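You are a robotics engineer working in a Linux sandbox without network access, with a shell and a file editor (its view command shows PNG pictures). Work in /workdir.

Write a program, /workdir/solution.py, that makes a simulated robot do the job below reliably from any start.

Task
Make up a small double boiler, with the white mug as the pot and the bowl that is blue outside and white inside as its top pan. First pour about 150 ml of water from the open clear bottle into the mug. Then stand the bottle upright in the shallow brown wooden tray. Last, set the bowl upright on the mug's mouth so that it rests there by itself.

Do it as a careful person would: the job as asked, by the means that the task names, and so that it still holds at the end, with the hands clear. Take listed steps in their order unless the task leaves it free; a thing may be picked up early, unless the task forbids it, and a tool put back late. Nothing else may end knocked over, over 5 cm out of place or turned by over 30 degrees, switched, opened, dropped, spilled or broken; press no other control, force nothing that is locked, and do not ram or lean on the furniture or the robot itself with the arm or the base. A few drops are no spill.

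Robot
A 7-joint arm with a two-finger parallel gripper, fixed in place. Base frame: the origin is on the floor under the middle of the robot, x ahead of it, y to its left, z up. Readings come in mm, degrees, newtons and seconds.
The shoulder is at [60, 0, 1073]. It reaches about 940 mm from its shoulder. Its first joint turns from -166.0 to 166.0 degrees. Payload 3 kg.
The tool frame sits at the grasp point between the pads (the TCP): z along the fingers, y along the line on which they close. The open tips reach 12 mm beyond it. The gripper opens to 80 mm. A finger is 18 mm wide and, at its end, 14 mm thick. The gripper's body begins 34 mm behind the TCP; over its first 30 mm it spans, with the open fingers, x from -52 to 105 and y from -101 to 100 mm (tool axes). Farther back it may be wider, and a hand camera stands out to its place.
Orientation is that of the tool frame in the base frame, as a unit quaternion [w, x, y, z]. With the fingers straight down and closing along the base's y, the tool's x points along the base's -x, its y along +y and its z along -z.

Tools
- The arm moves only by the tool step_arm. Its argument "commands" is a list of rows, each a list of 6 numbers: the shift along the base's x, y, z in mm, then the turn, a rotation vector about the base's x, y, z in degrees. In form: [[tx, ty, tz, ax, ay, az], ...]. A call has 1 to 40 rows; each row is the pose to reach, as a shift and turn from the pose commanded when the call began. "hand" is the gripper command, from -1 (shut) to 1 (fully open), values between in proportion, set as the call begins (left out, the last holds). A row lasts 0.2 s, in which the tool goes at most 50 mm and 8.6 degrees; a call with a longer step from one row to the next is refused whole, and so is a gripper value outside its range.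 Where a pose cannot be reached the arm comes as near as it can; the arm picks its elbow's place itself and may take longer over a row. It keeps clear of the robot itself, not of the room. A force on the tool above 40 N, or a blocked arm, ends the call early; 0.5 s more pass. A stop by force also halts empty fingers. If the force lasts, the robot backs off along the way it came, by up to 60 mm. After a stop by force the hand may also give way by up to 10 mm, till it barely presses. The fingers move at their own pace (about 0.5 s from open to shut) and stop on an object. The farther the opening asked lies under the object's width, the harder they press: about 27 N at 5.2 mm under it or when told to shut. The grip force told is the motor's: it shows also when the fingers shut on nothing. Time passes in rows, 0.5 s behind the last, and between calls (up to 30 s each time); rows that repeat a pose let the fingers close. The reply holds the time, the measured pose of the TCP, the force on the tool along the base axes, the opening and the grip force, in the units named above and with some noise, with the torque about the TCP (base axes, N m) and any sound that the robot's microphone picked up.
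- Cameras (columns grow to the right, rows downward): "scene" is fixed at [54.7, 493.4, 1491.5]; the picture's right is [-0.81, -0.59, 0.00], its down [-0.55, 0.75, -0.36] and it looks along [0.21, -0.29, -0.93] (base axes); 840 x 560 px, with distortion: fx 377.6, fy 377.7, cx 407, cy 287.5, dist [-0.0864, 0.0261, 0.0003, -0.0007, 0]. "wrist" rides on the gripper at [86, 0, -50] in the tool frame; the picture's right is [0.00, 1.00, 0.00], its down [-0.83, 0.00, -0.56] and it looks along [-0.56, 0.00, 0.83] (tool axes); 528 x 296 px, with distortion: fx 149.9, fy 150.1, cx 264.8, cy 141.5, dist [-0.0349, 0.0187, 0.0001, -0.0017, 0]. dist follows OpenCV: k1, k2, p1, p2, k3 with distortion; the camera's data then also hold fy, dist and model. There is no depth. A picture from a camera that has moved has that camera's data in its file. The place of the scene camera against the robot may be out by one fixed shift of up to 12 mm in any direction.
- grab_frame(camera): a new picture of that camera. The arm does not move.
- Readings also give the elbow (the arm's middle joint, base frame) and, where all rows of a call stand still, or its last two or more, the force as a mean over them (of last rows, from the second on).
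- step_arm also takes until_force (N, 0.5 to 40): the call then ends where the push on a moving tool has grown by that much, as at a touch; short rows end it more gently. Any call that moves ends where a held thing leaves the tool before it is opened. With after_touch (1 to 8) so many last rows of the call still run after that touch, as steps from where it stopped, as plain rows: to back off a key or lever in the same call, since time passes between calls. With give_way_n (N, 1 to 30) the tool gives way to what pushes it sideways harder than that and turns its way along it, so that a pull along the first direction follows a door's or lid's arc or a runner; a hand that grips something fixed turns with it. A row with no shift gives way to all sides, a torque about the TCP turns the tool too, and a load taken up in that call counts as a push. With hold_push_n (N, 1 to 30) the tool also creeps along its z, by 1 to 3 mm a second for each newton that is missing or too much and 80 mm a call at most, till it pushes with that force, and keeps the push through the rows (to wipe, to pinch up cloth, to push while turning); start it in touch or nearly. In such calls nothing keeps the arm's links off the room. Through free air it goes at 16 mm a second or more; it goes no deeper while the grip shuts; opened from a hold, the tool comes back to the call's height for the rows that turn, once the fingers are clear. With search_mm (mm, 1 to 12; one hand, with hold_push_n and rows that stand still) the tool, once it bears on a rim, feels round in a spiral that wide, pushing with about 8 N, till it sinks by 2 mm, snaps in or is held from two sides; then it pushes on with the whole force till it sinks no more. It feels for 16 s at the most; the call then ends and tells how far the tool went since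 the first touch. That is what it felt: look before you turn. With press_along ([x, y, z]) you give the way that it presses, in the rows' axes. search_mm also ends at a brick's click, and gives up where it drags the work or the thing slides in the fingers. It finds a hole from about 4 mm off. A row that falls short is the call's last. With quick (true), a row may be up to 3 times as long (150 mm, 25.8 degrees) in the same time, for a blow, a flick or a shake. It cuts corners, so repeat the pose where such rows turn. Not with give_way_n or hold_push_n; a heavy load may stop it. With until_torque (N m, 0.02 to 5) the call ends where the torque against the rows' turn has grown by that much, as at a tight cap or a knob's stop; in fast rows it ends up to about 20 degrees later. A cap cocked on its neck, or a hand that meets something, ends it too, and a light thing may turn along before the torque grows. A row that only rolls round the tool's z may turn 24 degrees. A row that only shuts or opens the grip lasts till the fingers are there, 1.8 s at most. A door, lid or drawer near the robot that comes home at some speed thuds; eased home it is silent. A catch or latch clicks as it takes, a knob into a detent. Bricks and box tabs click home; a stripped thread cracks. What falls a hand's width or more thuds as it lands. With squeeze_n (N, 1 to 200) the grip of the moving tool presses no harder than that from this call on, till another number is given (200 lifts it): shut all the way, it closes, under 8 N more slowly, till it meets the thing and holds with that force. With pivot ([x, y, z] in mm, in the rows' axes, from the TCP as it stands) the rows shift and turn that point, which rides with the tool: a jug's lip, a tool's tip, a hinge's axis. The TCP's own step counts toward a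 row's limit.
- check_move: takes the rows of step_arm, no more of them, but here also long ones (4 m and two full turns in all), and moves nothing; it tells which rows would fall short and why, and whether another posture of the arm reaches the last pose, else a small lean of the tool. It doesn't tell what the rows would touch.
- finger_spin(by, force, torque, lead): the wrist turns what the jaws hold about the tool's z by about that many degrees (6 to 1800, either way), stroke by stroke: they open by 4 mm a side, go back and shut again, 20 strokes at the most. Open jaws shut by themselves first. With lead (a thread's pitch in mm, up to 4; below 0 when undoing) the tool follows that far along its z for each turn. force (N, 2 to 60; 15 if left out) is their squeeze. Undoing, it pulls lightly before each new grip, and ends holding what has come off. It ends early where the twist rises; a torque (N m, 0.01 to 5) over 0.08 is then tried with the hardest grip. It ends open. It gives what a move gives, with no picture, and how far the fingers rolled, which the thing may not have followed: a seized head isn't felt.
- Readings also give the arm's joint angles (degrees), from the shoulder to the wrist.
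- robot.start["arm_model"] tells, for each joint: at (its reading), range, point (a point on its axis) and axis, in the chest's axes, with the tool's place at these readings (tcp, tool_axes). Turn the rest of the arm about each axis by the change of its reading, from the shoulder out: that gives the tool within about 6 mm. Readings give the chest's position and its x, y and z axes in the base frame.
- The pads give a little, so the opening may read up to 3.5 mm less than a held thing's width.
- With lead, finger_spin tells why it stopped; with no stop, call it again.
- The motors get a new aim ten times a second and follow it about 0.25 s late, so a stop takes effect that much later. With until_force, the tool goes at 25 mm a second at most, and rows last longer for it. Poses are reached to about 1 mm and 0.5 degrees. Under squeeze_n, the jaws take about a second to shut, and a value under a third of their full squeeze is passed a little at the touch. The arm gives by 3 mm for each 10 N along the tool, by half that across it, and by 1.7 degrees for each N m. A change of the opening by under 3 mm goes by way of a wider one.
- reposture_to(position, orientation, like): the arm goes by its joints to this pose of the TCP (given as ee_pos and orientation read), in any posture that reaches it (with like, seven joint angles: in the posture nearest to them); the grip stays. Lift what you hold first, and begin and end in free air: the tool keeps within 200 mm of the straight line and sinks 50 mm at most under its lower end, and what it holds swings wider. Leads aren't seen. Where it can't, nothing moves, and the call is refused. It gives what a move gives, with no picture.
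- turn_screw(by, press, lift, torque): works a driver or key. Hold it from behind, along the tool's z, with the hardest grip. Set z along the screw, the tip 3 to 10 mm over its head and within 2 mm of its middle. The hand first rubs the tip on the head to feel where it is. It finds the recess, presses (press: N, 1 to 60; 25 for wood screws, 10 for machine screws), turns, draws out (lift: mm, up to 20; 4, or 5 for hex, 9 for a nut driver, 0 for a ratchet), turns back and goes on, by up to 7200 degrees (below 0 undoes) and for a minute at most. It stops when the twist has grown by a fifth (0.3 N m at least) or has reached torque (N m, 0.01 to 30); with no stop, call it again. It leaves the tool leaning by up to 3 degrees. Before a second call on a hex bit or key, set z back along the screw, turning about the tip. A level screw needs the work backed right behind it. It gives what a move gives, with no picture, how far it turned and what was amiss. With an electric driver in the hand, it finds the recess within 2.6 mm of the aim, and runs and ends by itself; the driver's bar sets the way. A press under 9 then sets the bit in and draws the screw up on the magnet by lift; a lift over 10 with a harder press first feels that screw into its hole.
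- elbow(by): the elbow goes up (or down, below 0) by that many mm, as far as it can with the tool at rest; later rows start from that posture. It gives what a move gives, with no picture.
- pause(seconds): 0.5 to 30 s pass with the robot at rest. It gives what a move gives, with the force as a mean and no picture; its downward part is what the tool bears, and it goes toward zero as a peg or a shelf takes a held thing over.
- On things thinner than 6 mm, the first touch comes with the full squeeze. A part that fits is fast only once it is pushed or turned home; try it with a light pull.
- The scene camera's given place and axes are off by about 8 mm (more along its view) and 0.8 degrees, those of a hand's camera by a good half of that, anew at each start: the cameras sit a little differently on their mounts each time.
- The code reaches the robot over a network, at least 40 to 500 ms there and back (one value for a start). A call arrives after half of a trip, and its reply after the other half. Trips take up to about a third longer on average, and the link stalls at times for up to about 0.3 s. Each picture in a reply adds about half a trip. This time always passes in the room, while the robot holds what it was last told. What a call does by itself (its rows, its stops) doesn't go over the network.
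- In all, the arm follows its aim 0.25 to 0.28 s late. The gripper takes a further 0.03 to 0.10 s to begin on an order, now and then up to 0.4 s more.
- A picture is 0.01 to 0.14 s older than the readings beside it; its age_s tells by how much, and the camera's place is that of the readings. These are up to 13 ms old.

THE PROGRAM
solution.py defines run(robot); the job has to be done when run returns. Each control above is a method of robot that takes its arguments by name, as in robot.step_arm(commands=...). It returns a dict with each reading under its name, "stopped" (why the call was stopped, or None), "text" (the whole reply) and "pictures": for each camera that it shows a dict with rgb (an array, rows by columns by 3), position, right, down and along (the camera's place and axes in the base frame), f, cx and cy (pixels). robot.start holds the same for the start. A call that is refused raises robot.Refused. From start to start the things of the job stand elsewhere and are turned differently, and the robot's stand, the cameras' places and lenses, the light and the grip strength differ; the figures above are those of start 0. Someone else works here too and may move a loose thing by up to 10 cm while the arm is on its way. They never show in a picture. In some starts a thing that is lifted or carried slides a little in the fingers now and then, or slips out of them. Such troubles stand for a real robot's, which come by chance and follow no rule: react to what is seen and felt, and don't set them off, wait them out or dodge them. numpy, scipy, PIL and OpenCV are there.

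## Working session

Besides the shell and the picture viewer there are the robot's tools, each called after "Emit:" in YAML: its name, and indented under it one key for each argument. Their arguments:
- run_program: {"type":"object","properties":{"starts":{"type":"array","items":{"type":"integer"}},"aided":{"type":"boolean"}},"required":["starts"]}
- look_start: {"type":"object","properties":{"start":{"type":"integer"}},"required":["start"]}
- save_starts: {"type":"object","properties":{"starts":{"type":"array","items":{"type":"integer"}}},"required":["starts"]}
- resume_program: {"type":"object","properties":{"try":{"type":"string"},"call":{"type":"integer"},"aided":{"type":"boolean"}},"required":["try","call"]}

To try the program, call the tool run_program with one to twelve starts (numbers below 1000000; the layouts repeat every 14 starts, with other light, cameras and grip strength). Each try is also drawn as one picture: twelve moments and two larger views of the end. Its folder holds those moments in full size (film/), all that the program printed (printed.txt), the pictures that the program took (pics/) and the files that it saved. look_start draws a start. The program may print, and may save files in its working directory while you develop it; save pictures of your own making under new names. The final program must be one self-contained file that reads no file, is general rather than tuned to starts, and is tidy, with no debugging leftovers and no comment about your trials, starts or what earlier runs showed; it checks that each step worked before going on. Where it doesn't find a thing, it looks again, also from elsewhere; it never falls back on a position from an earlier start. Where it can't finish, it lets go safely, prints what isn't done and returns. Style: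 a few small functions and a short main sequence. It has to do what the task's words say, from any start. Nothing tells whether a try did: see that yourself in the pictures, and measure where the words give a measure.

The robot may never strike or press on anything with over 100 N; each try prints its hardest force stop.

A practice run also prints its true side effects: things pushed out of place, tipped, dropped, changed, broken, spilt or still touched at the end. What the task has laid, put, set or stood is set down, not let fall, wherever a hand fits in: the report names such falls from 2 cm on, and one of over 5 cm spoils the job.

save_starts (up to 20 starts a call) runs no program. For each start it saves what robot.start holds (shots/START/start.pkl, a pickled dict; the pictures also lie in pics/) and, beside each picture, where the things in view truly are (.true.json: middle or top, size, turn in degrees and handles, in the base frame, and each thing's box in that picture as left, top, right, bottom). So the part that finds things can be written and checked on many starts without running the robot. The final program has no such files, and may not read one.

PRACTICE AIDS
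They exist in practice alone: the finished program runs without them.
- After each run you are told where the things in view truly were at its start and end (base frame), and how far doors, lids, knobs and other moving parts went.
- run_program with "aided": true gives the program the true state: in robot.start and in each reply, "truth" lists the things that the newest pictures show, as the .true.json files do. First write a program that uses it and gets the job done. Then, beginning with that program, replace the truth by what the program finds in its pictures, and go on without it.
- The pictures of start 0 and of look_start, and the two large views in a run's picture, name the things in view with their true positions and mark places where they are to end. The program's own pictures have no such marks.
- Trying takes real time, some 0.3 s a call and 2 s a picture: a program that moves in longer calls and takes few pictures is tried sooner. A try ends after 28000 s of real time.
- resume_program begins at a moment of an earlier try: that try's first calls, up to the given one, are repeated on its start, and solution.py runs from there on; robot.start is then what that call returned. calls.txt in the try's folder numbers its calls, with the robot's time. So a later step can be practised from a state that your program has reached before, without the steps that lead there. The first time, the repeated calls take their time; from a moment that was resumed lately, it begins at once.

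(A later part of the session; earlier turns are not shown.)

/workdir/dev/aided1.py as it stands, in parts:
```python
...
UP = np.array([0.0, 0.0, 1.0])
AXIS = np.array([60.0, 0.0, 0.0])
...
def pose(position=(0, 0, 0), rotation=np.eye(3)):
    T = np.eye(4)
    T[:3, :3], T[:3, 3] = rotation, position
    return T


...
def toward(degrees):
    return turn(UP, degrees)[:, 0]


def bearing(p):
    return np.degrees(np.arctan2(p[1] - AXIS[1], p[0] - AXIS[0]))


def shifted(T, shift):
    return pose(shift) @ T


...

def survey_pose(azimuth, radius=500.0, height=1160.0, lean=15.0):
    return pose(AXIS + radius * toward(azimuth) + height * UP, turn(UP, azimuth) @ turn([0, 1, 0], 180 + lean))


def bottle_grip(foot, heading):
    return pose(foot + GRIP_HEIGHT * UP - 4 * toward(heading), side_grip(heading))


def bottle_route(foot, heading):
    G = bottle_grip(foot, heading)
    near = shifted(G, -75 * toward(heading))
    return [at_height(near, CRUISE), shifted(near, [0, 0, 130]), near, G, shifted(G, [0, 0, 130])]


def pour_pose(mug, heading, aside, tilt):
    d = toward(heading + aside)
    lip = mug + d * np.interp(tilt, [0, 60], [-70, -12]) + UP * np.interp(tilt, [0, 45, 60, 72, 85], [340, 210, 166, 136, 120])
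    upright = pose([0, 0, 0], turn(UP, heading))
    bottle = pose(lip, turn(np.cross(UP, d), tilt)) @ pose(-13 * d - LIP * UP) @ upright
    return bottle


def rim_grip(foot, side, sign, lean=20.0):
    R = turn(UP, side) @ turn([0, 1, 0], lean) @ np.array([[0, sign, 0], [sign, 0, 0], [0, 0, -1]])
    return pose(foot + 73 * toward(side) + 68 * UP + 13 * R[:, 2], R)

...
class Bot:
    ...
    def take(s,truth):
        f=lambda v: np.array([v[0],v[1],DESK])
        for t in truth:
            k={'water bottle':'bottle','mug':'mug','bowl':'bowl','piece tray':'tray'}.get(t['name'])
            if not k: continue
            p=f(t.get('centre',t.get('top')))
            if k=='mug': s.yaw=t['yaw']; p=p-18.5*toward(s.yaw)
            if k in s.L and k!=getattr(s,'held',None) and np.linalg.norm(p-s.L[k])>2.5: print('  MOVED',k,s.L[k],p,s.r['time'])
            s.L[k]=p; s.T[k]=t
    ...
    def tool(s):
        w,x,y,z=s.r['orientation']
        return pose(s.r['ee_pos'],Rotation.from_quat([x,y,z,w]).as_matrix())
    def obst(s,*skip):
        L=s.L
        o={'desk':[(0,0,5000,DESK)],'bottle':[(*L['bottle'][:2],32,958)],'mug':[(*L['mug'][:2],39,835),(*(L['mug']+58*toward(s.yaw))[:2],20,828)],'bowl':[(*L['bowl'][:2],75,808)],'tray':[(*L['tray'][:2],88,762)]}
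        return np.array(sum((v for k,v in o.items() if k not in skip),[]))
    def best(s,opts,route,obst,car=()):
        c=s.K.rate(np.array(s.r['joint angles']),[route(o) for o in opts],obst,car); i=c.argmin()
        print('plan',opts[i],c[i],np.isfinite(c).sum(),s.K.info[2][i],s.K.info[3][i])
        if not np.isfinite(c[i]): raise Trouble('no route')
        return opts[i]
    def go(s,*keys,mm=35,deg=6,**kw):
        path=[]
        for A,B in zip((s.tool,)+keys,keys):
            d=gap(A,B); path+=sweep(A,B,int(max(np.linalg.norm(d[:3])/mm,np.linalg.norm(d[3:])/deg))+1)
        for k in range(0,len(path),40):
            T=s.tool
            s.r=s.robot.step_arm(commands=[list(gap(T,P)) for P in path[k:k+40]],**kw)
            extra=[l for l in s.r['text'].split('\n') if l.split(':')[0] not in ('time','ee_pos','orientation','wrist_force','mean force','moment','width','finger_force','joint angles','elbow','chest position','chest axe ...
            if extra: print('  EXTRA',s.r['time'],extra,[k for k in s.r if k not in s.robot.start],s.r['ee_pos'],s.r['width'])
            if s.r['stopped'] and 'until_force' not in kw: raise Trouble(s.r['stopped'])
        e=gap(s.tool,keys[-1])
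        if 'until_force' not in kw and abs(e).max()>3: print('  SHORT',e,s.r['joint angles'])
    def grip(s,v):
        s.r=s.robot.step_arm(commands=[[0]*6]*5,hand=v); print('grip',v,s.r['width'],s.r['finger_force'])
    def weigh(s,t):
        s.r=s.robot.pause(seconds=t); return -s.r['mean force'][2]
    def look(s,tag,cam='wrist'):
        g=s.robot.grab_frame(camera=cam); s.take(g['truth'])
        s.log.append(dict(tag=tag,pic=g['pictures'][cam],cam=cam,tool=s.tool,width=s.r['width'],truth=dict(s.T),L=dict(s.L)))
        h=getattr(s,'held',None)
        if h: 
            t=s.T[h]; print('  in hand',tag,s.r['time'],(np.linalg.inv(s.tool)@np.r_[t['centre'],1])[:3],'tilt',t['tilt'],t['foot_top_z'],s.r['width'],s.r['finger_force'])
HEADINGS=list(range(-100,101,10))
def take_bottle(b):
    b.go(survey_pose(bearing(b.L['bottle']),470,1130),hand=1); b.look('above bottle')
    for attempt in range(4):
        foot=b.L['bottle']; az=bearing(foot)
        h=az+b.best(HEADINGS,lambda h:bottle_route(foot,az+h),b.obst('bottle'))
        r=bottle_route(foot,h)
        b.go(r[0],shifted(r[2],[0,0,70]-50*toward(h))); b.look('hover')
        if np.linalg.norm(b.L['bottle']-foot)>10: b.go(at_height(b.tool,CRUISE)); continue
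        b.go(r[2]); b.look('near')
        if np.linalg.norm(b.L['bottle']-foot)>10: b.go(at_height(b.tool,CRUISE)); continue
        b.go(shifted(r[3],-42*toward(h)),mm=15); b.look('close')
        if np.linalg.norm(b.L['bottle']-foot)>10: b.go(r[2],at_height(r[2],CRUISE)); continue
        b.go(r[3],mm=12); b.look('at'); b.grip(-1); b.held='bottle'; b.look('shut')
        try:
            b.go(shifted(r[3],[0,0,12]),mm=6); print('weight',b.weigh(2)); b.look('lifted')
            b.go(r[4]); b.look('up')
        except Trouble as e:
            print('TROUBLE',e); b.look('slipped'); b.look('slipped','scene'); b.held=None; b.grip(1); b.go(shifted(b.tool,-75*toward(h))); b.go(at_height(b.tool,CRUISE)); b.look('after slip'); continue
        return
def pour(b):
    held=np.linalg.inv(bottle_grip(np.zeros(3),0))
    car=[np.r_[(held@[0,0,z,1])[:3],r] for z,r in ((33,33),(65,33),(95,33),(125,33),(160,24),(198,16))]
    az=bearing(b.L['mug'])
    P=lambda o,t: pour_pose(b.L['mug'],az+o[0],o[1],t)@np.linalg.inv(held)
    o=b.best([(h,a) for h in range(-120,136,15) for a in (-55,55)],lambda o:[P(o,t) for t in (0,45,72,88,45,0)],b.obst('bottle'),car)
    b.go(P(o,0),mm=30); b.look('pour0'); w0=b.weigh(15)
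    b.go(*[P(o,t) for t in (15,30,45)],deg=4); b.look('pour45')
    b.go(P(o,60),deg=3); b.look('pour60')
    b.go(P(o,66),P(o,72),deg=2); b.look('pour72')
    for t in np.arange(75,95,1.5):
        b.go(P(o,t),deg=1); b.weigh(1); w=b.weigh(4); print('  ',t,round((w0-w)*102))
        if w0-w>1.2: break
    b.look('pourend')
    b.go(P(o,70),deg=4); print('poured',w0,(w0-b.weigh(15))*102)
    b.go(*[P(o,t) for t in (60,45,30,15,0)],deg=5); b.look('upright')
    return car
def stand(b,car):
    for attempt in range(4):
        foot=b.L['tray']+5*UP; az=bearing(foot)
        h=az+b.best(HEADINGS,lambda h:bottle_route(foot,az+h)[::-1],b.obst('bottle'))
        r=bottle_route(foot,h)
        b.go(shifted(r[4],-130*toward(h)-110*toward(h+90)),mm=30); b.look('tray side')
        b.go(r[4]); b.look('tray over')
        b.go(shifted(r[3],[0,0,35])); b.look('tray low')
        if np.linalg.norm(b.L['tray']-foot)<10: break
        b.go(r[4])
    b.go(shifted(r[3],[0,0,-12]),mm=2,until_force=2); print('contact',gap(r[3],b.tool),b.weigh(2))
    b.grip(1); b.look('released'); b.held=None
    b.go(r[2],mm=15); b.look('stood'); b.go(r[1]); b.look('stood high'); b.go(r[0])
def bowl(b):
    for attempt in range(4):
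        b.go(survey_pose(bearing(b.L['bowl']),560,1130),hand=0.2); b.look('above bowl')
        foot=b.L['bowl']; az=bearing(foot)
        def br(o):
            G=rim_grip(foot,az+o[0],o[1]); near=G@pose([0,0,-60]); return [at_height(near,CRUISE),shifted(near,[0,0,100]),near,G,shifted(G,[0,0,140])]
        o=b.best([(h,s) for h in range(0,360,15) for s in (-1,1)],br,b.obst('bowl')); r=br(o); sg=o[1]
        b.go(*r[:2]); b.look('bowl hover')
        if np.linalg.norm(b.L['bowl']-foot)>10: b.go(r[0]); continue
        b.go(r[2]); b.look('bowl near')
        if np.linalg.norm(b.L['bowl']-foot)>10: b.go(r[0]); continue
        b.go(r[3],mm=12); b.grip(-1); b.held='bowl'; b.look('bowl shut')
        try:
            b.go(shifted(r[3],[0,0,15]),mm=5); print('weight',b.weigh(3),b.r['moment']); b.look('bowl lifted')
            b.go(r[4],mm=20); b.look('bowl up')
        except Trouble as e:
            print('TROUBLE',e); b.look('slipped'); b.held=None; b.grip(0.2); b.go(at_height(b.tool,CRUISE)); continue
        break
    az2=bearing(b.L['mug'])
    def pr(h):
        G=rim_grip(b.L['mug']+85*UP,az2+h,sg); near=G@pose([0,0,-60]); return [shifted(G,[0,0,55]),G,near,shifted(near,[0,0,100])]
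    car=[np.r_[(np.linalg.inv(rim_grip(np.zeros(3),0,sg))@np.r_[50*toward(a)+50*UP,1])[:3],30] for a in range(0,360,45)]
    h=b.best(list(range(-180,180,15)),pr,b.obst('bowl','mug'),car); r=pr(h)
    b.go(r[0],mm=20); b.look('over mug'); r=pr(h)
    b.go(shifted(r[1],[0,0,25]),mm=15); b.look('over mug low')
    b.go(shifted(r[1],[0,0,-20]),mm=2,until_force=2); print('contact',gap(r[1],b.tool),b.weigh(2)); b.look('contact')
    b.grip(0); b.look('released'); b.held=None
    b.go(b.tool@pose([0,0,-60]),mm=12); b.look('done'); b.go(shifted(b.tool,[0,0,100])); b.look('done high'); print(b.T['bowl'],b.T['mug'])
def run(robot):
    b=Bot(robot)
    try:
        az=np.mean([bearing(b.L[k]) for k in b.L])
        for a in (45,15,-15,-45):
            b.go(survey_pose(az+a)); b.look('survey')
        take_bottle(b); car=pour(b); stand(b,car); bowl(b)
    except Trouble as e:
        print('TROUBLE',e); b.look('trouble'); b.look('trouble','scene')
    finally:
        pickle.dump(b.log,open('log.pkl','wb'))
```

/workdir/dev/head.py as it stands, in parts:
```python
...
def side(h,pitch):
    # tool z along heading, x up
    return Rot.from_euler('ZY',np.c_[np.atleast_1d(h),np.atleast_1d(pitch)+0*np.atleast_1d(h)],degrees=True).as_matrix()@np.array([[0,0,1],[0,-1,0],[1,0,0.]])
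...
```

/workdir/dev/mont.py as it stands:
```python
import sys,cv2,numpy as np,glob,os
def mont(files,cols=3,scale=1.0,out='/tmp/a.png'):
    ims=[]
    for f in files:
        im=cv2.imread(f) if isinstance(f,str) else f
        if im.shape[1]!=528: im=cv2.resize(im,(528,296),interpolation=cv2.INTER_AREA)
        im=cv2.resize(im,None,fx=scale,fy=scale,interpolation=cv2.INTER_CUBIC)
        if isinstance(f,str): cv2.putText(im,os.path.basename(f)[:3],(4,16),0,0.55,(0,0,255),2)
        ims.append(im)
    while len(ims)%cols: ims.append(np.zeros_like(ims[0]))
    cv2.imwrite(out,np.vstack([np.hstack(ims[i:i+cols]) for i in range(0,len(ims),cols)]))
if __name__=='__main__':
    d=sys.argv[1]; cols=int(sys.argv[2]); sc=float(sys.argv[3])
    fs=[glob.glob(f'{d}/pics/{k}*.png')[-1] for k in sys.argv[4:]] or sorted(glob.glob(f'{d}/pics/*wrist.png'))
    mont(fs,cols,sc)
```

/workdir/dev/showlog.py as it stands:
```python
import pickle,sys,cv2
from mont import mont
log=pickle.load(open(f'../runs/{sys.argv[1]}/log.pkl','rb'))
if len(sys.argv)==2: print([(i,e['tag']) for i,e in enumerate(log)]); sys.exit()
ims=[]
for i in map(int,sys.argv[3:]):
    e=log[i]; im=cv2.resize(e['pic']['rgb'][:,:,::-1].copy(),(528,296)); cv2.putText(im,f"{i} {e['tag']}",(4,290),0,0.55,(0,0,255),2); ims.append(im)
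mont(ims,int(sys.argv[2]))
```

Emit:
resume_program:
  try: "005_start2"
  call: 89
  aided: true

```text
start 2: the program ran to its end; ended at 321 s after 110 calls; force stops 0; side effects: bowl is still touched; picture: runs/006_start2/film.png
truly, at the start (base frame, mm): water bottle middle [706.0, 93.0, 846.0], turned -95.0 degrees; mug middle [423.0, 327.0, 787.0], turned -45.0 degrees; piece tray top [317.0, 491.0, 745.0], turned -7.0 degrees; bowl middle [601.0, 431.0, 774.0], turned -45.0 degrees; piece tray middle [317.0, 491.0, 751.0], turned -7.0 degrees
truly, at the end (base frame, mm): water bottle middle [324.0, 487.0, 851.0], turned 168.0 degrees; mug middle [420.0, 330.0, 787.0], turned -54.0 degrees; bowl middle [417.0, 347.0, 871.0], turned -11.0 degrees; piece tray middle [317.0, 491.0, 751.0], turned -7.0 degrees; lid middle [516.0, 615.0, 746.0], turned -45.0 degrees; kitchen scale middle [813.0, 240.0, 749.0], turned -45.0 degrees; kitchen scale tare button middle [791.0, 141.0, 759.0], slid to -0.0 (shut 0.0, open 2.0); clock clear key middle [729.0, 595.0, 787.0], slid to -0.0 (shut 0.0, open 2.0); clock minutes key middle [697.0, 627.0, 787.0], slid to -0.0 (shut 0.0, open 2.0); clock start key middle [665.0, 658.0, 787.0], slid to -0.0 (shut 0.0, open 2.0); marker pen middle [813.0, 516.0, 749.0], turned 52.0 degrees; clock rocker middle [716.0, 646.0, 787.0], turned to 6.0 degrees (shut -6.0, open 6.0)
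truly, parts that move: kitchen scale tare button slides from 0 (shut) to 2 (open) mm: -0 at the start, -0 to -0 on the way, -0 at the end; work light switch turns from -10 (shut) to 10 (open) degrees: 10 at the start, 10 to 10 on the way, 10 at the end; clock start key slides from 0 (shut) to 2 (open) mm: -0 at the start, -0 to -0 on the way, -0 at the end; clock minutes key slides from 0 (shut) to 2 (open) mm: -0 at the start, -0 to -0 on the way, -0 at the end; clock clear key slides from 0 (shut) to 2 (open) mm: -0 at the start, -0 to -0 on the way, -0 at the end; clock rocker turns from -6 (shut) to 6 (open) degrees: 6 at the start, 6 to 6 on the way, 6 at the end; clock battery lid turns from 0 (shut) to 110 (open) degrees: -0 at the start, -0 to -0 on the way, -0 at the end
e tool changed by as much as was asked; the commanded pose now lies on the row's line, as far along as the tool got"] ['stopped in row 7'] [454.7, 280.8, 909.8] 4.1
PROBE v -8 foot z 838.3 off -7.7 [ -6.9  -5.1 869. ] 1 w 2.36 [-0.08, 0.08, -2.36] [423.0, 327.0, 787.0]
  EXTRA 275.9 ["stopped in row 3: the force on the tool changed by as much as was asked; the commanded pose now lies on the row's line, as far along as the tool got"] ['stopped in row 3'] [457.9, 282.4, 913.8] 4.1
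PROBE v -5 foot z 842.3 off -4.4 [ -1.9  -3.1 870. ] 3 w 2.61 [0.3, 0.01, -2.61] [423.0, 327.0, 787.0]
  EXTRA 282.8 ["stopped in row 4: the force on the tool changed by as much as was asked; the commanded pose now lies on the row's line, as far along as the tool got"] ['stopped in row 4'] [458.7, 285.0, 914.0] 4.1
PROBE v -2.5 foot z 842.5 off -2.1 [ -0.9  -1.1 869. ] 3 w 2.88 [0.13, 0.22, -2.88] [423.0, 327.0, 787.0]
  EXTRA 289.8 ["stopped in row 4: the force on the tool changed by as much as was asked; the commanded pose now lies on the row's line, as far along as the tool got"] ['stopped in row 4'] [460.9, 285.2, 912.8] 4.1
PROBE v 0 foot z 841.4 off -0.4 [  1.1  -1.1 869. ] 3 w 3.07 [-0.64, -0.22, -3.07] [423.0, 327.0, 787.0]
  EXTRA 296.8 ["stopped in row 3: the force on the tool changed by as much as was asked; the commanded pose now lies on the row's line, as far along as the tool got"] ['stopped in row 3'] [462.7, 287.8, 913.1] 4.1
PROBE v 2.5 foot z 841.7 off 2.8 [  1.1   0.9 869. ] 3 w 2.79 [-0.98, -0.66, -2.79] [423.0, 327.0, 788.0]
  EXTRA 303.5 ["stopped in row 3: the force on the tool changed by as much as was asked; the commanded pose now lies on the row's line, as far along as the tool got"] ['stopped in row 3'] [464.5, 288.5, 914.1] 4.1
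PROBE v 5 foot z 842.7 off 4.7 [  3.1   1.9 870. ] 3 w 2.58 [-0.92, -0.89, -2.58] [422.0, 328.0, 788.0]
  EXTRA 310.6 ["stopped in row 4: the force on the tool changed by as much as was asked; the commanded pose now lies on the row's line, as far along as the tool got"] ['stopped in row 4'] [465.3, 291.1, 913.6] 4.0
PROBE v 8 foot z 842.2 off 7.0 [  3.1   3.9 870. ] 3 w 2.46 [-0.87, -0.4, -2.46] [422.0, 329.0, 788.0]
  EXTRA 317.7 ["stopped in row 5: the force on the tool changed by as much as was asked; the commanded pose now lies on the row's line, as far along as the tool got"] ['stopped in row 5'] [470.0, 293.7, 911.7] 3.7
PROBE v 12 foot z 840.2 off 12.2 [  8.1   6.9 870. ] 2 w 2.42 [-0.25, 0.16, -2.42] [420.0, 330.0, 787.0]
```

```bash
cd /workdir; grep PROBE $(ls -d runs/*/ | tail -1)/printed.txt
```

```text
PROBE u -12 foot z 834.9 off -12.0 [ -7.9   8.9 869. ] 1 w 3.25 [-0.16, -0.17, -3.25] [423.0, 327.0, 787.0]
PROBE u -8 foot z 834.9 off -7.5 [ -6.9   4.9 869. ] 1 w 3.19 [0.11, -0.12, -3.19] [423.0, 327.0, 787.0]
PROBE u -5 foot z 834.3 off -5.3 [ -3.9   3.9 869. ] 1 w 2.52 [-0.21, -0.17, -2.52] [423.0, 327.0, 787.0]
PROBE u -2.5 foot z 834.4 off -1.9 [ -1.9   1.9 869. ] 1 w 3.03 [-0.02, 0.08, -3.03] [423.0, 327.0, 787.0]
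PROBE u 0 foot z 833.9 off 0.5 [ -0.9  -0.1 869. ] 1 w 2.59 [-0.21, -0.19, -2.59] [423.0, 327.0, 787.0]
PROBE u 2.5 foot z 835.3 off 2.9 [  0.1  -3.1 870. ] 1 w 2.94 [0.04, 0.2, -2.94] [423.0, 327.0, 787.0]
PROBE u 5 foot z 835.1 off 4.9 [  2.1  -3.1 870. ] 1 w 3.23 [-0.17, -0.1, -3.23] [423.0, 327.0, 787.0]
PROBE u 8 foot z 835.5 off 7.6 [  5.1  -6.1 869. ] 1 w 3.06 [-0.04, -0.17, -3.06] [423.0, 327.0, 787.0]
PROBE u 12 foot z 835.4 off 12.5 [  9.1  -8.1 869. ] 1 w 3.26 [0.13, -0.03, -3.26] [423.0, 327.0, 787.0]
PROBE v -12 foot z 838.1 off -11.6 [ -8.9  -8.1 869. ] 1 w 2.5 [-0.07, -0.19, -2.5] [423.0, 327.0, 787.0]
PROBE v -8 foot z 838.3 off -7.7 [ -6.9  -5.1 869. ] 1 w 2.36 [-0.08, 0.08, -2.36] [423.0, 327.0, 787.0]
PROBE v -5 foot z 842.3 off -4.4 [ -1.9  -3.1 870. ] 3 w 2.61 [0.3, 0.01, -2.61] [423.0, 327.0, 787.0]
PROBE v -2.5 foot z 842.5 off -2.1 [ -0.9  -1.1 869. ] 3 w 2.88 [0.13, 0.22, -2.88] [423.0, 327.0, 787.0]
PROBE v 0 foot z 841.4 off -0.4 [  1.1  -1.1 869. ] 3 w 3.07 [-0.64, -0.22, -3.07] [423.0, 327.0, 787.0]
PROBE v 2.5 foot z 841.7 off 2.8 [  1.1   0.9 869. ] 3 w 2.79 [-0.98, -0.66, -2.79] [423.0, 327.0, 788.0]
PROBE v 5 foot z 842.7 off 4.7 [  3.1   1.9 870. ] 3 w 2.58 [-0.92, -0.89, -2.58] [422.0, 328.0, 788.0]
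PROBE v 8 foot z 842.2 off 7.0 [  3.1   3.9 870. ] 3 w 2.46 [-0.87, -0.4, -2.46] [422.0, 329.0, 788.0]
PROBE v 12 foot z 840.2 off 12.2 [  8.1   6.9 870. ] 2 w 2.42 [-0.25, 0.16, -2.42] [420.0, 330.0, 787.0]
```

```bash
cd /workdir; python3 - <<'EOF'
s=open('dev/aided1.py').read()
s=s[:s.index('def run(robot)')].replace("if extra: print","if 0: print").replace("        if h: \n","        if 0: \n").replace("; print('grip',v,s.r['width'],s.r['finger_force'])","").replace("print('  MOVED'","(0 and print)or('  MOVED'")+'''
def run(robot):
    b=Bot(robot); b.look('x'); b.held='bowl'
    R0=b.tool[:3,:3]; u=-R0[:,1]*np.array([1,1,0]); u/=np.linalg.norm(u); v=np.cross(UP,u)
    def state():
        b.take(robot.grab_frame(camera='wrist')['truth']); c=np.array(b.T['bowl']['centre']); d=c-b.L['mug']
        return c,d,f"u {d@u:.1f} v {d@v:.1f} z {c[2]} tilt {b.T['bowl']['tilt']} yaw {b.T['bowl']['yaw']} {b.T['mug']['yaw']} w {b.r['width']}"
    for eu,ev,press in ((0,0,0),(0,0,2),(3,0,0),(0,3,0),(-3,0,0),(0,-3,0),(7,0,0),(0,7,0),(-7,0,0),(0,-7,0),(11,0,0),(-11,0,0),(0,11,0),(0,-11,0),(0,0,5)):
        b.weigh(0.5); c,d,_=state()
        T=pose(b.tool[:3,3]+np.r_[(eu*u+ev*v-d)[:2],869-c[2]],R0)
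        b.go(shifted(T,[0,0,8]),mm=5); b.go(shifted(T,[0,0,-8-press]),mm=1,until_force=2+press)
        wt=b.weigh(1); a=state()[2]
        b.grip(-0.3); b.weigh(1); c,d,e=state()
        print('TRY',eu,ev,press,'load %.1f'%wt,'|',a,'|',e)
        G=pose(np.r_[c[:2],867+34]+75*u+14*R0[:,2],R0)
        b.go(G,mm=4); b.grip(-1); b.go(shifted(G,[0,0,20]),mm=4)
'''
open('solution.py','w').write(s)
EOF
```

```text
(no output)
```

Emit:
resume_program:
  try: "005_start2"
  call: 89
  aided: true

```text
start 2: the program ran to its end; ended at 458 s after 181 calls; force stops 0; side effects: bowl is still touched; picture: runs/007_start2/film.png
truly, at the start (base frame, mm): water bottle middle [706.0, 93.0, 846.0], turned -95.0 degrees; mug middle [423.0, 327.0, 787.0], turned -45.0 degrees; piece tray top [317.0, 491.0, 745.0], turned -7.0 degrees; bowl middle [601.0, 431.0, 774.0], turned -45.0 degrees; piece tray middle [317.0, 491.0, 751.0], turned -7.0 degrees
truly, at the end (base frame, mm): water bottle middle [324.0, 487.0, 851.0], turned 168.0 degrees; mug middle [416.0, 329.0, 787.0], turned -51.0 degrees; bowl middle [404.0, 341.0, 881.0], turned -34.0 degrees; piece tray middle [317.0, 491.0, 751.0], turned -7.0 degrees; lid middle [516.0, 615.0, 746.0], turned -45.0 degrees; kitchen scale middle [813.0, 240.0, 749.0], turned -45.0 degrees; kitchen scale tare button middle [791.0, 141.0, 759.0], slid to -0.0 (shut 0.0, open 2.0); clock clear key middle [729.0, 595.0, 787.0], slid to -0.0 (shut 0.0, open 2.0); clock minutes key middle [697.0, 627.0, 787.0], slid to -0.0 (shut 0.0, open 2.0); clock start key middle [665.0, 658.0, 787.0], slid to -0.0 (shut 0.0, open 2.0)
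truly, parts that move: kitchen scale tare button slides from 0 (shut) to 2 (open) mm: -0 at the start, -0 to -0 on the way, -0 at the end; clock clear key slides from 0 (shut) to 2 (open) mm: -0 at the start, -0 to -0 on the way, -0 at the end; clock minutes key slides from 0 (shut) to 2 (open) mm: -0 at the start, -0 to -0 on the way, -0 at the end; clock start key slides from 0 (shut) to 2 (open) mm: -0 at the start, -0 to -0 on the way, -0 at the end; clock rocker turns from -6 (shut) to 6 (open) degrees: 6 at the start, 6 to 6 on the way, 6 at the end
TRY 0 0 0 load 3.1 | u 0.1 v 0.0 z 869.0 tilt 1 yaw -8.0 -45.0 w 4.7 | u 3.0 v -1.4 z 867.0 tilt 7 yaw -8.0 -45.0 w 28.2
TRY 0 0 2 load 1.7 | u 0.1 v 0.8 z 868.0 tilt 3 yaw -12.0 -47.0 w 3.9 | u 2.2 v -1.3 z 867.0 tilt 10 yaw -13.0 -47.0 w 28.2
TRY 3 0 0 load 2.5 | u 0.8 v -1.3 z 867.0 tilt 5 yaw -17.0 -47.0 w 3.3 | u 1.5 v -0.6 z 867.0 tilt 5 yaw -17.0 -47.0 w 28.1
TRY 0 3 0 load 3.4 | u -0.6 v 2.6 z 868.0 tilt 5 yaw -17.0 -48.0 w 9.9 | u 1.5 v -2.4 z 867.0 tilt 11 yaw -17.0 -48.0 w 27.8
TRY -3 0 0 load 2.4 | u -1.3 v -1.0 z 870.0 tilt 9 yaw -20.0 -48.0 w 3.1 | u 2.2 v -1.7 z 867.0 tilt 13 yaw -19.0 -48.0 w 27.5
TRY 0 -3 0 load 3.1 | u 0.0 v -1.9 z 869.0 tilt 8 yaw -25.0 -51.0 w 4.7 | u 0.7 v -1.2 z 866.0 tilt 8 yaw -25.0 -51.0 w 27.3
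TRY 7 0 0 load 2.9 | u 7.0 v -1.1 z 873.0 tilt 7 yaw -30.0 -53.0 w 10.8 | u 4.2 v 0.3 z 869.0 tilt 3 yaw -29.0 -53.0 w 27.8
TRY 0 7 0 load 2.8 | u 0.6 v 6.6 z 869.0 tilt 0 yaw -34.0 -53.0 w 10.8 | u 1.4 v -1.1 z 867.0 tilt 13 yaw -34.0 -53.0 w 27.9
TRY -7 0 0 load 3.3 | u -6.4 v 0.9 z 872.0 tilt 10 yaw -39.0 -53.0 w 9.8 | u 0.6 v -0.4 z 868.0 tilt 16 yaw -37.0 -53.0 w 28.0
TRY 0 -7 0 load 2.9 | u -2.1 v -7.5 z 873.0 tilt 7 yaw -38.0 -53.0 w 3.4 | u 2.0 v 2.4 z 867.0 tilt 11 yaw -38.0 -53.0 w 28.4
  SHORT [ 0.5 -0.3  4.5  1.   0.3 -0.4] [12.3, 9.3, 19.8, 134.6, 22.3, 43.8, -30.0]
TRY 11 0 0 load 2.2 | u 9.2 v 0.3 z 872.0 tilt 5 yaw -34.0 -51.0 w 3.1 | u 3.6 v -1.2 z 868.0 tilt 7 yaw -34.0 -51.0 w 28.1
TRY -11 0 0 load 2.7 | u -11.3 v 0.8 z 871.0 tilt 4 yaw -35.0 -51.0 w 9.9 | u -12.0 v -1.3 z 869.0 tilt 0 yaw -35.0 -51.0 w 27.8
TRY 0 11 0 load 3.3 | u -0.1 v 12.2 z 871.0 tilt 3 yaw -35.0 -51.0 w 9.7 | u -2.2 v 11.5 z 869.0 tilt 0 yaw -36.0 -51.0 w 27.7
TRY 0 -11 0 load 3.2 | u -2.0 v -11.1 z 870.0 tilt 2 yaw -35.0 -51.0 w 3.1 | u -3.4 v -11.2 z 869.0 tilt 0 yaw -35.0 -51.0 w 28.1
TRY 0 0 5 load 0.8 | u 0.7 v 0.2 z 868.0 tilt 3 yaw -35.0 -51.0 w 3.2 | u 2.1 v 1.6 z 867.0 tilt 5 yaw -35.0 -51.0 w 28.3
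```

```bash
cd /workdir
python3 - <<'EOF'
s=open('dev/aided1.py').read()
s=s.replace("radius=500.0, height=1160.0, lean=15.0","radius=480.0, height=1160.0, lean=7.0").replace("18.5*toward","17.8*toward")
s=s.replace("        for k in range(0,len(path),40):","        path+=path[-1:]\n        for k in range(0,len(path),40):")
s=s.replace("if 'until_force' not in kw and abs(e).max()>3","if 'until_force' not in kw and abs(e).max()>2")
s=s.replace("b.look('above bottle')","b.look('above bottle')").replace("survey_pose(bearing(b.L['bottle']),470,1130)","survey_pose(bearing(b.L['bottle']),max(400,np.linalg.norm((b.L['bottle']-AXIS)[:2])-150),1110)")
s=s.replace("survey_pose(bearing(b.L['bowl']),560,1130)","survey_pose(bearing(b.L['bowl']),max(400,np.linalg.norm((b.L['bowl']-AXIS)[:2])-170),1110)")
s=s.replace("""        h=az+b.best(HEADINGS,lambda h:bottle_route(foot,az+h)[::-1],b.obst('bottle'))
""","""        held=np.linalg.inv(bottle_grip(np.zeros(3),0))
        peek=lambda o: pour_pose(foot+80*UP-30*toward(az+o[0]+o[1]),az+o[0],o[1],35)@held.__class__.__call__(np.ndarray,0) if 0 else pour_pose(foot+70*UP,az+o[0],o[1],35)@np.linalg.inv(held)
        o=b.best([(h,a) for h in HEADINGS for a in (-70,70)],lambda o:[peek(o)]+bottle_route(foot,az+o[0])[::-1],b.obst('bottle')); h=az+o[0]
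""").replace("b.go(shifted(r[4],-130*toward(h)-110*toward(h+90)),mm=30)","b.go(peek(o),mm=30)")
s=s.replace("b.grip(1); b.look('released'); b.held=None\n    b.go(r[2]","b.grip(0.66); b.look('loose'); b.grip(1); b.look('released'); b.held=None\n    b.go(r[2]")
s=s.replace("b.weigh(1); w=b.weigh(4)","w=b.weigh(3)").replace("np.arange(75,95,1.5)","np.arange(77,95,1.5)").replace("b.weigh(15)","b.weigh(8)").replace("b.look('pour72')","").replace("b.look('at'); ","").replace("; b.look('lifted')","")
s=s.replace("print('  EXTRA',s.r['time'],extra,[k for k in s.r if k not in s.robot.start],","print('  EXTRA',s.r['time'],[x[:70] for x in extra],")
s=s.replace("73 * toward(side)","76 * toward(side)")
s=s.replace("        pickle.dump(b.log,open('log.pkl','wb'))","        pickle.dump(b.log,open('log.pkl','wb')); print('.'*1500)")
open('solution.py','w').write(s); open('dev/aided1.py','w').write(s)
EOF
```

```text
(no output)
```

Emit:
run_program:
  starts: [3,5,7,8,9,13]
  aided: true

```text
start 3: the program ran to its end; ended at 202 s after 94 calls; force stops 0; side effects: none; picture: runs/008_start3/film.png
truly, at the start (base frame, mm): water bottle middle [546.0, 507.0, 846.0], turned 10.0 degrees; mug middle [418.0, 580.0, 787.0], turned 0.0 degrees; piece tray top [48.0, 534.0, 745.0], turned 86.0 degrees; bowl middle [470.0, 780.0, 774.0], turned 0.0 degrees; piece tray middle [48.0, 534.0, 751.0], turned 86.0 degrees
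truly, at the end (base frame, mm): bowl middle [398.0, 580.0, 867.0], turned -61.0 degrees; lid middle [280.0, 850.0, 746.0], turned 0.0 degrees; piece tray middle [48.0, 534.0, 751.0], turned 86.0 degrees
truly, parts that move: kitchen scale tare button slides from 0 (shut) to 2 (open) mm: -0 at the start, -0 to -0 on the way, -0 at the end; work light switch turns from -10 (shut) to 10 (open) degrees: 10 at the start, 10 to 10 on the way, 10 at the end; clock rocker turns from -6 (shut) to 6 (open) degrees: 6 at the start, 6 to 6 on the way, 6 at the end; clock clear key slides from 0 (shut) to 2 (open) mm: -0 at the start, -0 to -0 on the way, -0 at the end; clock battery lid turns from 0 (shut) to 110 (open) degrees: -0 at the start, -0 to -0 on the way, -0 at the end; clock start key slides from 0 (shut) to 2 (open) mm: -0 at the start, -0 to -0 on the way, -0 at the end
.2] tilt 3 [880.0, 958.0] 9.9 43.5
plan 90 0.05360004552470351 16 [105.   90.7 185.4] [ 94.   29.9 -27.4  86.   -6.8  70.6  12.3]
  in hand over mug 184.5 [ -3.  -62.3  41.4] tilt 2 [880.0, 957.0] 9.9 43.2
  in hand over mug low 186.8 [ -1.9 -61.6  41.3] tilt 3 [850.0, 928.0] 9.9 42.8
  EXTRA 190.6 ['stopped in row 12: the force on the tool changed by as much as was ask'] [338.6, 615.1, 886.9] 9.9
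contact [ 0.1 -1.1  6.1 -0.1  0.1 -0.3] 2.93
  in hand contact 193.6 [ -3.  -61.5  41.4] tilt 3 [831.0, 908.0] 9.9 43.4
grip 0 39.9 0.1
  in hand released 196.2 [ -0.1 -58.1  42.3] tilt 9 [816.0, 917.0] 39.9 0.1
  SHORT [-2.2 -1.5  1.7 -0.1 -0.1 -0. ] [91.8, 29.5, -24.7, 85.2, -8.2, 71.5, 13.1]
{'name': 'bowl', 'centre': [398.0, 580.0, 867.0], 'size': [150.0, 148.0, 68.0], 'yaw': -61.0, 'tilt': 9, 'foot_top_z': [816.0, 917.0]} {'name': 'mug', 'centre': [418.0, 580.0, 787.0], 'size': [116.0, 78.0, 95.0], 'yaw': 0.0, 'tilt': 0, 'foot_top_z': [740.0, 835.0], 'handles': [[472.0, 580.0, 795.0]]}
............................................................................................................................................................................................................................................................................................................................................................................................................................................................................................................................................................................................................................................................................................................................................................................................................................................................................................................................................................................................................................................................................................................................................................................................................................................................................................................................................................................................................................................................................................................................................................

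start 5: the program ran to its end; ended at 168 s after 92 calls; force stops 0; side effects: none; picture: runs/008_start5/film.png
truly, at the start (base frame, mm): water bottle middle [491.0, 603.0, 846.0], turned 32.0 degrees; mug middle [368.0, 580.0, 787.0], turned 0.0 degrees; piece tray top [144.0, 559.0, 745.0], turned -8.0 degrees; bowl middle [420.0, 780.0, 774.0], turned 0.0 degrees; piece tray middle [144.0, 559.0, 751.0], turned -8.0 degrees
truly, at the end (base frame, mm): water bottle middle [142.0, 562.0, 851.0], turned 16.0 degrees; mug middle [368.0, 580.0, 787.0], turned 0.0 degrees; piece tray top [144.0, 559.0, 745.0], turned -7.0 degrees; bowl middle [350.0, 578.0, 867.0], turned -46.0 degrees; piece tray middle [144.0, 559.0, 751.0], turned -7.0 degrees
truly, parts that move: kitchen scale tare button slides from 0 (shut) to 2 (open) mm: -0 at the start, -0 to -0 on the way, -0 at the end; work light switch turns from -10 (shut) to 10 (open) degrees: 10 at the start, 10 to 10 on the way, 10 at the end; clock clear key slides from 0 (shut) to 2 (open) mm: -0 at the start, -0 to -0 on the way, -0 at the end; clock minutes key slides from 0 (shut) to 2 (open) mm: -0 at the start, -0 to -0 on the way, -0 at the end; clock start key slides from 0 (shut) to 2 (open) mm: -0 at the start, -0 to -0 on the way, -0 at the end; clock rocker turns from -6 (shut) to 6 (open) degrees: 6 at the start, 6 to 6 on the way, 6 at the end; clock battery lid turns from 0 (shut) to 110 (open) degrees: -0 at the start, -0 to -0 on the way, -0 at the end
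tilt 4 [876.0, 957.0] 9.2 41.8
plan -180 0.044728334917874576 14 [105.   86.5 103.4] [ 55.7  -4.    7.7 135.4   1.1  28.6 -90.8]
  in hand over mug 154.5 [ -0.9 -62.6  43.1] tilt 4 [875.0, 956.0] 9.2 41.7
  in hand over mug low 156.0 [ -0.7 -62.5  42.6] tilt 4 [847.0, 928.0] 9.2 41.9
  EXTRA 159.2 ['stopped in row 12: the force on the tool changed by as much as was ask'] [316.5, 515.5, 887.4] 9.1
contact [-1.7 -0.5  6.6 -0.1 -0.5 -0.4] 2.96
  in hand contact 161.8 [ -1.2 -63.   43.1] tilt 5 [828.0, 911.0] 9.1 42.1
grip 0 40.2 0.0
  in hand released 163.8 [  1.5 -59.5  43.6] tilt 10 [815.0, 919.0] 40.2 0.0
  SHORT [ 2.6 -0.6 -1.1  0.1 -0.  -0.1] [54.4, -4.9, 9.3, 135.1, 1.1, 29.7, -90.1]
{'name': 'bowl', 'centre': [350.0, 578.0, 867.0], 'size': [150.0, 148.0, 68.0], 'yaw': -46.0, 'tilt': 10, 'foot_top_z': [815.0, 919.0]} {'name': 'mug', 'centre': [368.0, 580.0, 787.0], 'size': [116.0, 78.0, 95.0], 'yaw': 0.0, 'tilt': 0, 'foot_top_z': [740.0, 835.0], 'handles': [[421.0, 580.0, 795.0]]}
.........................................................................................................................................................................................................................................................................................................................................................................................................................................................................................................................................................................................................................................................................................................................................................................................................................................................................................................................................................................................................................................................................................................................................................................................................................................................................................................................................................................................................................................................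...................................................................................................

start 7: the program ran to its end; ended at 163 s after 92 calls; force stops 0; side effects: none; picture: runs/008_start7/film.png
truly, at the start (base frame, mm): water bottle middle [499.0, 561.0, 846.0], turned -68.0 degrees; mug middle [368.0, 530.0, 787.0], turned 0.0 degrees; piece tray top [186.0, 553.0, 745.0], turned -27.0 degrees; bowl middle [420.0, 730.0, 774.0], turned 0.0 degrees; piece tray middle [186.0, 553.0, 751.0], turned -27.0 degrees
truly, at the end (base frame, mm): water bottle middle [183.0, 567.0, 851.0], turned -98.0 degrees; mug middle [368.0, 530.0, 787.0], turned 0.0 degrees; piece tray top [186.0, 553.0, 745.0], turned -27.0 degrees; bowl middle [348.0, 530.0, 867.0], turned -54.0 degrees; piece tray middle [186.0, 553.0, 751.0], turned -27.0 degrees
truly, parts that move: work light switch turns from -10 (shut) to 10 (open) degrees: 10 at the start, 10 to 10 on the way, 10 at the end; kitchen scale tare button slides from 0 (shut) to 2 (open) mm: -0 at the start, -0 to -0 on the way, -0 at the end; top desk pedestal drawer slides from 0 (shut) to 455 (open) mm: 0 at the start, 0 to 0 on the way, 0 at the end; clock rocker turns from -6 (shut) to 6 (open) degrees: 6 at the start, 6 to 6 on the way, 6 at the end; clock battery lid turns from 0 (shut) to 110 (open) degrees: -0 at the start, -0 to -0 on the way, -0 at the end; clock clear key slides from 0 (shut) to 2 (open) mm: -0 at the start, -0 to -0 on the way, -0 at the end; clock minutes key slides from 0 (shut) to 2 (open) mm: -0 at the start, -0 to -0 on the way, -0 at the end; clock start key slides from 0 (shut) to 2 (open) mm: -0 at the start, -0 to -0 on the way, -0 at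 the end
6.0, 955.0] 10.6 33.1
plan -165 0.058373587085350634 11 [105.   59.2  86.5] [  34.4  -11.1   23.7  141.5   20.6   31.1 -123.9]
  in hand over mug 150.7 [  1.9 -58.6  47.8] tilt 2 [874.0, 949.0] 4.0 33.1
  in hand over mug low 152.3 [  1.7 -58.5  48.1] tilt 2 [842.0, 918.0] 4.0 32.7
  EXTRA 154.5 ['stopped in row 8: the force on the tool changed by as much as was aske'] [333.6, 460.6, 894.6] 4.0
contact [ 0.4  0.1 13.8  0.1 -0.4 -0. ] 1.78
  in hand contact 157.1 [  2.6 -58.1  47.7] tilt 2 [832.0, 908.0] 4.0 32.7
grip 0 40.1 0.0
  in hand released 159.0 [ -2.  -56.3  50.2] tilt 9 [817.0, 916.0] 40.1 0.0
  SHORT [-0.9  2.1  2.1  0.   0.   0. ] [35.4, -12.3, 22.6, 141.1, 19.9, 32.3, -123.2]
{'name': 'bowl', 'centre': [348.0, 530.0, 867.0], 'size': [150.0, 148.0, 68.0], 'yaw': -54.0, 'tilt': 9, 'foot_top_z': [817.0, 916.0]} {'name': 'mug', 'centre': [368.0, 530.0, 787.0], 'size': [116.0, 78.0, 95.0], 'yaw': 0.0, 'tilt': 0, 'foot_top_z': [740.0, 835.0], 'handles': [[422.0, 530.0, 795.0]]}
................................................................................................................................................................................................................................................................................................................................................................................................................................................................................................................................................................................................................................................................................................................................................................................................................................................................................................................................................................................................................................................................................................................................................................................................................................................................................................................................................................................................................................................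............................................................................................................

start 8: the program ran to its end; ended at 182 s after 94 calls; force stops 0; side effects: none; picture: runs/008_start8/film.png
truly, at the start (base frame, mm): water bottle middle [300.0, 404.0, 846.0], turned -163.0 degrees; mug middle [318.0, 530.0, 787.0], turned 0.0 degrees; piece tray top [159.0, 454.0, 745.0], turned -100.0 degrees; bowl middle [370.0, 730.0, 774.0], turned 0.0 degrees; piece tray middle [159.0, 454.0, 751.0], turned -100.0 degrees
truly, at the end (base frame, mm): water bottle middle [160.0, 455.0, 851.0], turned 46.0 degrees; mug middle [318.0, 530.0, 787.0], turned 0.0 degrees; piece tray top [159.0, 454.0, 745.0], turned -100.0 degrees; bowl middle [300.0, 532.0, 867.0], turned -61.0 degrees; piece tray middle [159.0, 454.0, 751.0], turned -100.0 degrees; lid middle [180.0, 800.0, 746.0], turned 0.0 degrees; clock start key middle [255.0, 936.0, 787.0], slid to -0.0 (shut 0.0, open 2.0); clock minutes key middle [300.0, 936.0, 787.0], slid to -0.0 (shut 0.0, open 2.0); clock clear key middle [345.0, 936.0, 787.0], slid to -0.0 (shut 0.0, open 2.0); clock rocker middle [299.0, 963.0, 787.0], turned to 6.0 degrees (shut -6.0, open 6.0)
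truly, parts that move: kitchen scale tare button slides from 0 (shut) to 2 (open) mm: -0 at the start, -0 to -0 on the way, -0 at the end; clock rocker turns from -6 (shut) to 6 (open) degrees: 6 at the start, 6 to 6 on the way, 6 at the end; clock battery lid turns from 0 (shut) to 110 (open) degrees: -0 at the start, -0 to -0 on the way, -0 at the end; clock minutes key slides from 0 (shut) to 2 (open) mm: -0 at the start, -0 to -0 on the way, -0 at the end; clock start key slides from 0 (shut) to 2 (open) mm: -0 at the start, -0 to -0 on the way, -0 at the end; clock clear key slides from 0 (shut) to 2 (open) mm: -0 at the start, -0 to -0 on the way, -0 at the end; top desk pedestal drawer slides from 0 (shut) to 455 (open) mm: 0 at the start, 0 to 0 on the way, 0 at the end
.5] tilt 3 [753.0, 831.0] 10.1 28.9
  in hand bowl up 163.9 [  2.5 -62.2  43.1] tilt 3 [878.0, 956.0] 10.1 28.8
plan 60 0.007322950280206663 17 [105.   41.6  85.3] [ 67.6  25.1  12.   87.8 -19.6  82.3  48.7]
  in hand over mug 167.6 [  2.1 -62.4  43.7] tilt 2 [879.0, 954.0] 10.1 29.0
  in hand over mug low 169.3 [  1.6 -62.3  42.4] tilt 3 [848.0, 925.0] 10.1 29.4
  EXTRA 172.6 ['stopped in row 11: the force on the tool changed by as much as was ask'] [258.3, 589.1, 888.0] 10.1
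contact [-0.2  0.9  7.2 -0.2 -0.   0.1] 3.21
  in hand contact 175.2 [  2.6 -62.7  42.3] tilt 3 [831.0, 908.0] 10.1 28.9
grip 0 39.6 0.0
  in hand released 177.3 [ -2.3 -59.   43.9] tilt 10 [816.0, 917.0] 39.6 0.0
{'name': 'bowl', 'centre': [300.0, 532.0, 867.0], 'size': [150.0, 148.0, 68.0], 'yaw': -61.0, 'tilt': 10, 'foot_top_z': [816.0, 917.0]} {'name': 'mug', 'centre': [318.0, 530.0, 787.0], 'size': [116.0, 78.0, 95.0], 'yaw': 0.0, 'tilt': 0, 'foot_top_z': [740.0, 835.0], 'handles': [[372.0, 530.0, 795.0]]}
............................................................................................................................................................................................................................................................................................................................................................................................................................................................................................................................................................................................................................................................................................................................................................................................................................................................................................................................................................................................................................................................................................................................................................................................................................................................................................................................................................................................................................................................................................................................................................

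start 9: the program ran to its end; ended at 63 s after 29 calls; force stops 1, the hardest at 40 N; side effects: water is still touched; picture: runs/008_start9/film.png
truly, at the start (base frame, mm): water bottle middle [712.0, 611.0, 846.0], turned 153.0 degrees; mug middle [368.0, 580.0, 787.0], turned 0.0 degrees; piece tray top [155.0, 478.0, 745.0], turned 54.0 degrees; bowl middle [420.0, 780.0, 774.0], turned 0.0 degrees; piece tray middle [155.0, 478.0, 751.0], turned 54.0 degrees
truly, at the end (base frame, mm): water bottle middle [313.0, 704.0, 848.0], turned 95.0 degrees; mug middle [368.0, 580.0, 787.0], turned 0.0 degrees; piece tray top [155.0, 478.0, 745.0], turned 54.0 degrees; bowl middle [420.0, 780.0, 774.0], turned 0.0 degrees; lid middle [230.0, 850.0, 746.0], turned 0.0 degrees; piece tray middle [155.0, 478.0, 751.0], turned 54.0 degrees; clock minutes key middle [350.0, 986.0, 787.0], slid to -0.0 (shut 0.0, open 2.0); clock clear key middle [395.0, 986.0, 787.0], slid to -0.0 (shut 0.0, open 2.0); clock rocker middle [349.0, 1013.0, 787.0], turned to 6.0 degrees (shut -6.0, open 6.0); chess clock middle [350.0, 1020.0, 764.0], turned 0.0 degrees; clock battery lid middle [350.0, 1051.0, 787.0], turned to -0.0 degrees (shut 0.0, open 110.0); marker pen middle [510.0, 990.0, 749.0], turned 97.0 degrees; pen middle [550.0, 1000.0, 745.0], turned 80.0 degrees
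truly, parts that move: work light switch turns from -10 (shut) to 10 (open) degrees: 10 at the start, 10 to 10 on the way, 10 at the end; top desk pedestal drawer slides from 0 (shut) to 455 (open) mm: 0 at the start, 0 to 0 on the way, 0 at the end; clock rocker turns from -6 (shut) to 6 (open) degrees: 6 at the start, 6 to 6 on the way, 6 at the end; clock battery lid turns from 0 (shut) to 110 (open) degrees: -0 at the start, -0 to -0 on the way, -0 at the end; clock clear key slides from 0 (shut) to 2 (open) mm: -0 at the start, -0 to -0 on the way, -0 at the end; clock minutes key slides from 0 (shut) to 2 (open) mm: -0 at the start, -0 to -0 on the way, -0 at the end
ch, approached as far as the arm can: row 1 (row 1: the arm '] [602.5, 494.8, 1110.5] 80.1
  SHORT [   1.5   45.7 -192.5  -85.7  -65.9  131. ] [42.3, 53.2, 2.4, 29.5, -4.2, 104.5, -1.4]
grip -1 61.3 20.8
  in hand shut 36.1 [-2.8  0.2  2.8] tilt 0 [740.0, 953.0] 61.3 20.8
weight 4.08
  in hand up 43.3 [-89.1  -0.4  10.5] tilt 1 [781.0, 995.0] 26.1 20.9
plan (-75, -55) 370.6382688364236 10 [58.1 20.8 53.5 39.8 83. ] [108.5  51.2 -31.4  84.5 -62.6  79.3 -53.1]
  in hand pour0 48.6 [-92.6  -2.    9.2] tilt 1 [775.0, 989.0] 25.9 21.8
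  EXTRA 61.0 ['stops so far: 1, the hardest at 40 N', 'stopped in row 9: the force on the tool passed its limit at 40 N (the '] [307.7, 676.3, 933.5] 25.8
TROUBLE stopped in row 9: the force on the tool passed its limit at 40 N (the readings are from after the stop); the commanded pose is now the measured one
  in hand trouble 61.0 [-86.    2.2  27.7] tilt 18 [735.0, 961.0] 25.8 18.9
  in hand trouble 61.0 [-85.6   3.1  27.8] tilt 18 [735.0, 961.0] 25.8 18.9
............................................................................................................................................................................................................................................................................................................................................................................................................................................................................................................................................................................................................................................................................................................................................................................................................................................................................................................................................................................................................................................................................................................................................................................................................................................................................................................................................................................................................................................................................................................................................................

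start 13: the program ran to its end; ended at 182 s after 94 calls; force stops 0; side effects: none; picture: runs/008_start13/film.png
truly, at the start (base frame, mm): water bottle middle [679.0, 452.0, 846.0], turned -79.0 degrees; mug middle [418.0, 530.0, 787.0], turned 0.0 degrees; piece tray top [224.0, 602.0, 745.0], turned -174.0 degrees; bowl middle [470.0, 730.0, 774.0], turned 0.0 degrees
truly, at the end (base frame, mm): water bottle middle [224.0, 604.0, 851.0], turned -60.0 degrees; mug middle [418.0, 530.0, 787.0], turned 0.0 degrees; bowl middle [400.0, 528.0, 867.0], turned -19.0 degrees; piece tray middle [224.0, 602.0, 751.0], turned -175.0 degrees
truly, parts that move: kitchen scale tare button slides from 0 (shut) to 2 (open) mm: -0 at the start, -0 to -0 on the way, -0 at the end; work light switch turns from -10 (shut) to 10 (open) degrees: 10 at the start, 10 to 10 on the way, 10 at the end; top desk pedestal drawer slides from 0 (shut) to 455 (open) mm: 0 at the start, 0 to 0 on the way, 0 at the end; clock start key slides from 0 (shut) to 2 (open) mm: -0 at the start, -0 to -0 on the way, -0 at the end; clock minutes key slides from 0 (shut) to 2 (open) mm: -0 at the start, -0 to -0 on the way, -0 at the end; clock clear key slides from 0 (shut) to 2 (open) mm: -0 at the start, -0 to -0 on the way, -0 at the end; clock rocker turns from -6 (shut) to 6 (open) degrees: 6 at the start, 6 to 6 on the way, 6 at the end; clock battery lid turns from 0 (shut) to 110 (open) degrees: -0 at the start, -0 to -0 on the way, -0 at the end
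 2 [755.0, 831.0] 11.6 37.7
  in hand bowl up 164.2 [  0.6 -62.   43.2] tilt 2 [878.0, 954.0] 11.6 38.1
plan -135 0.05152634435971037 13 [105.   80.1  95. ] [   2.9    1.2   44.8  126.3   22.8   43.3 -160.2]
  in hand over mug 168.0 [ -0.2 -61.7  42.2] tilt 2 [879.0, 954.0] 11.6 37.8
  in hand over mug low 169.7 [ -0.3 -62.2  42.4] tilt 2 [849.0, 924.0] 11.6 38.1
  EXTRA 173.0 ['stopped in row 12: the force on the tool changed by as much as was ask'] [415.3, 460.1, 887.3] 11.5
contact [-0.1  0.   6.5 -0.1  0.1 -0.3] 3.41
  in hand contact 175.7 [ -0.1 -61.7  42. ] tilt 2 [831.0, 907.0] 11.5 38.4
grip 0 40.6 0.1
  in hand released 177.7 [  0.2 -58.5  43.3] tilt 10 [817.0, 916.0] 40.6 0.1
{'name': 'bowl', 'centre': [400.0, 528.0, 867.0], 'size': [150.0, 148.0, 68.0], 'yaw': -19.0, 'tilt': 10, 'foot_top_z': [817.0, 916.0]} {'name': 'mug', 'centre': [418.0, 530.0, 787.0], 'size': [116.0, 78.0, 95.0], 'yaw': 0.0, 'tilt': 0, 'foot_top_z': [740.0, 835.0], 'handles': [[472.0, 530.0, 795.0]]}
.........................................................................................................................................................................................................................................................................................................................................................................................................................................................................................................................................................................................................................................................................................................................................................................................................................................................................................................................................................................................................................................................................................................................................................................................................................................................................................................................................................................................................................................................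...................................................................................................
```

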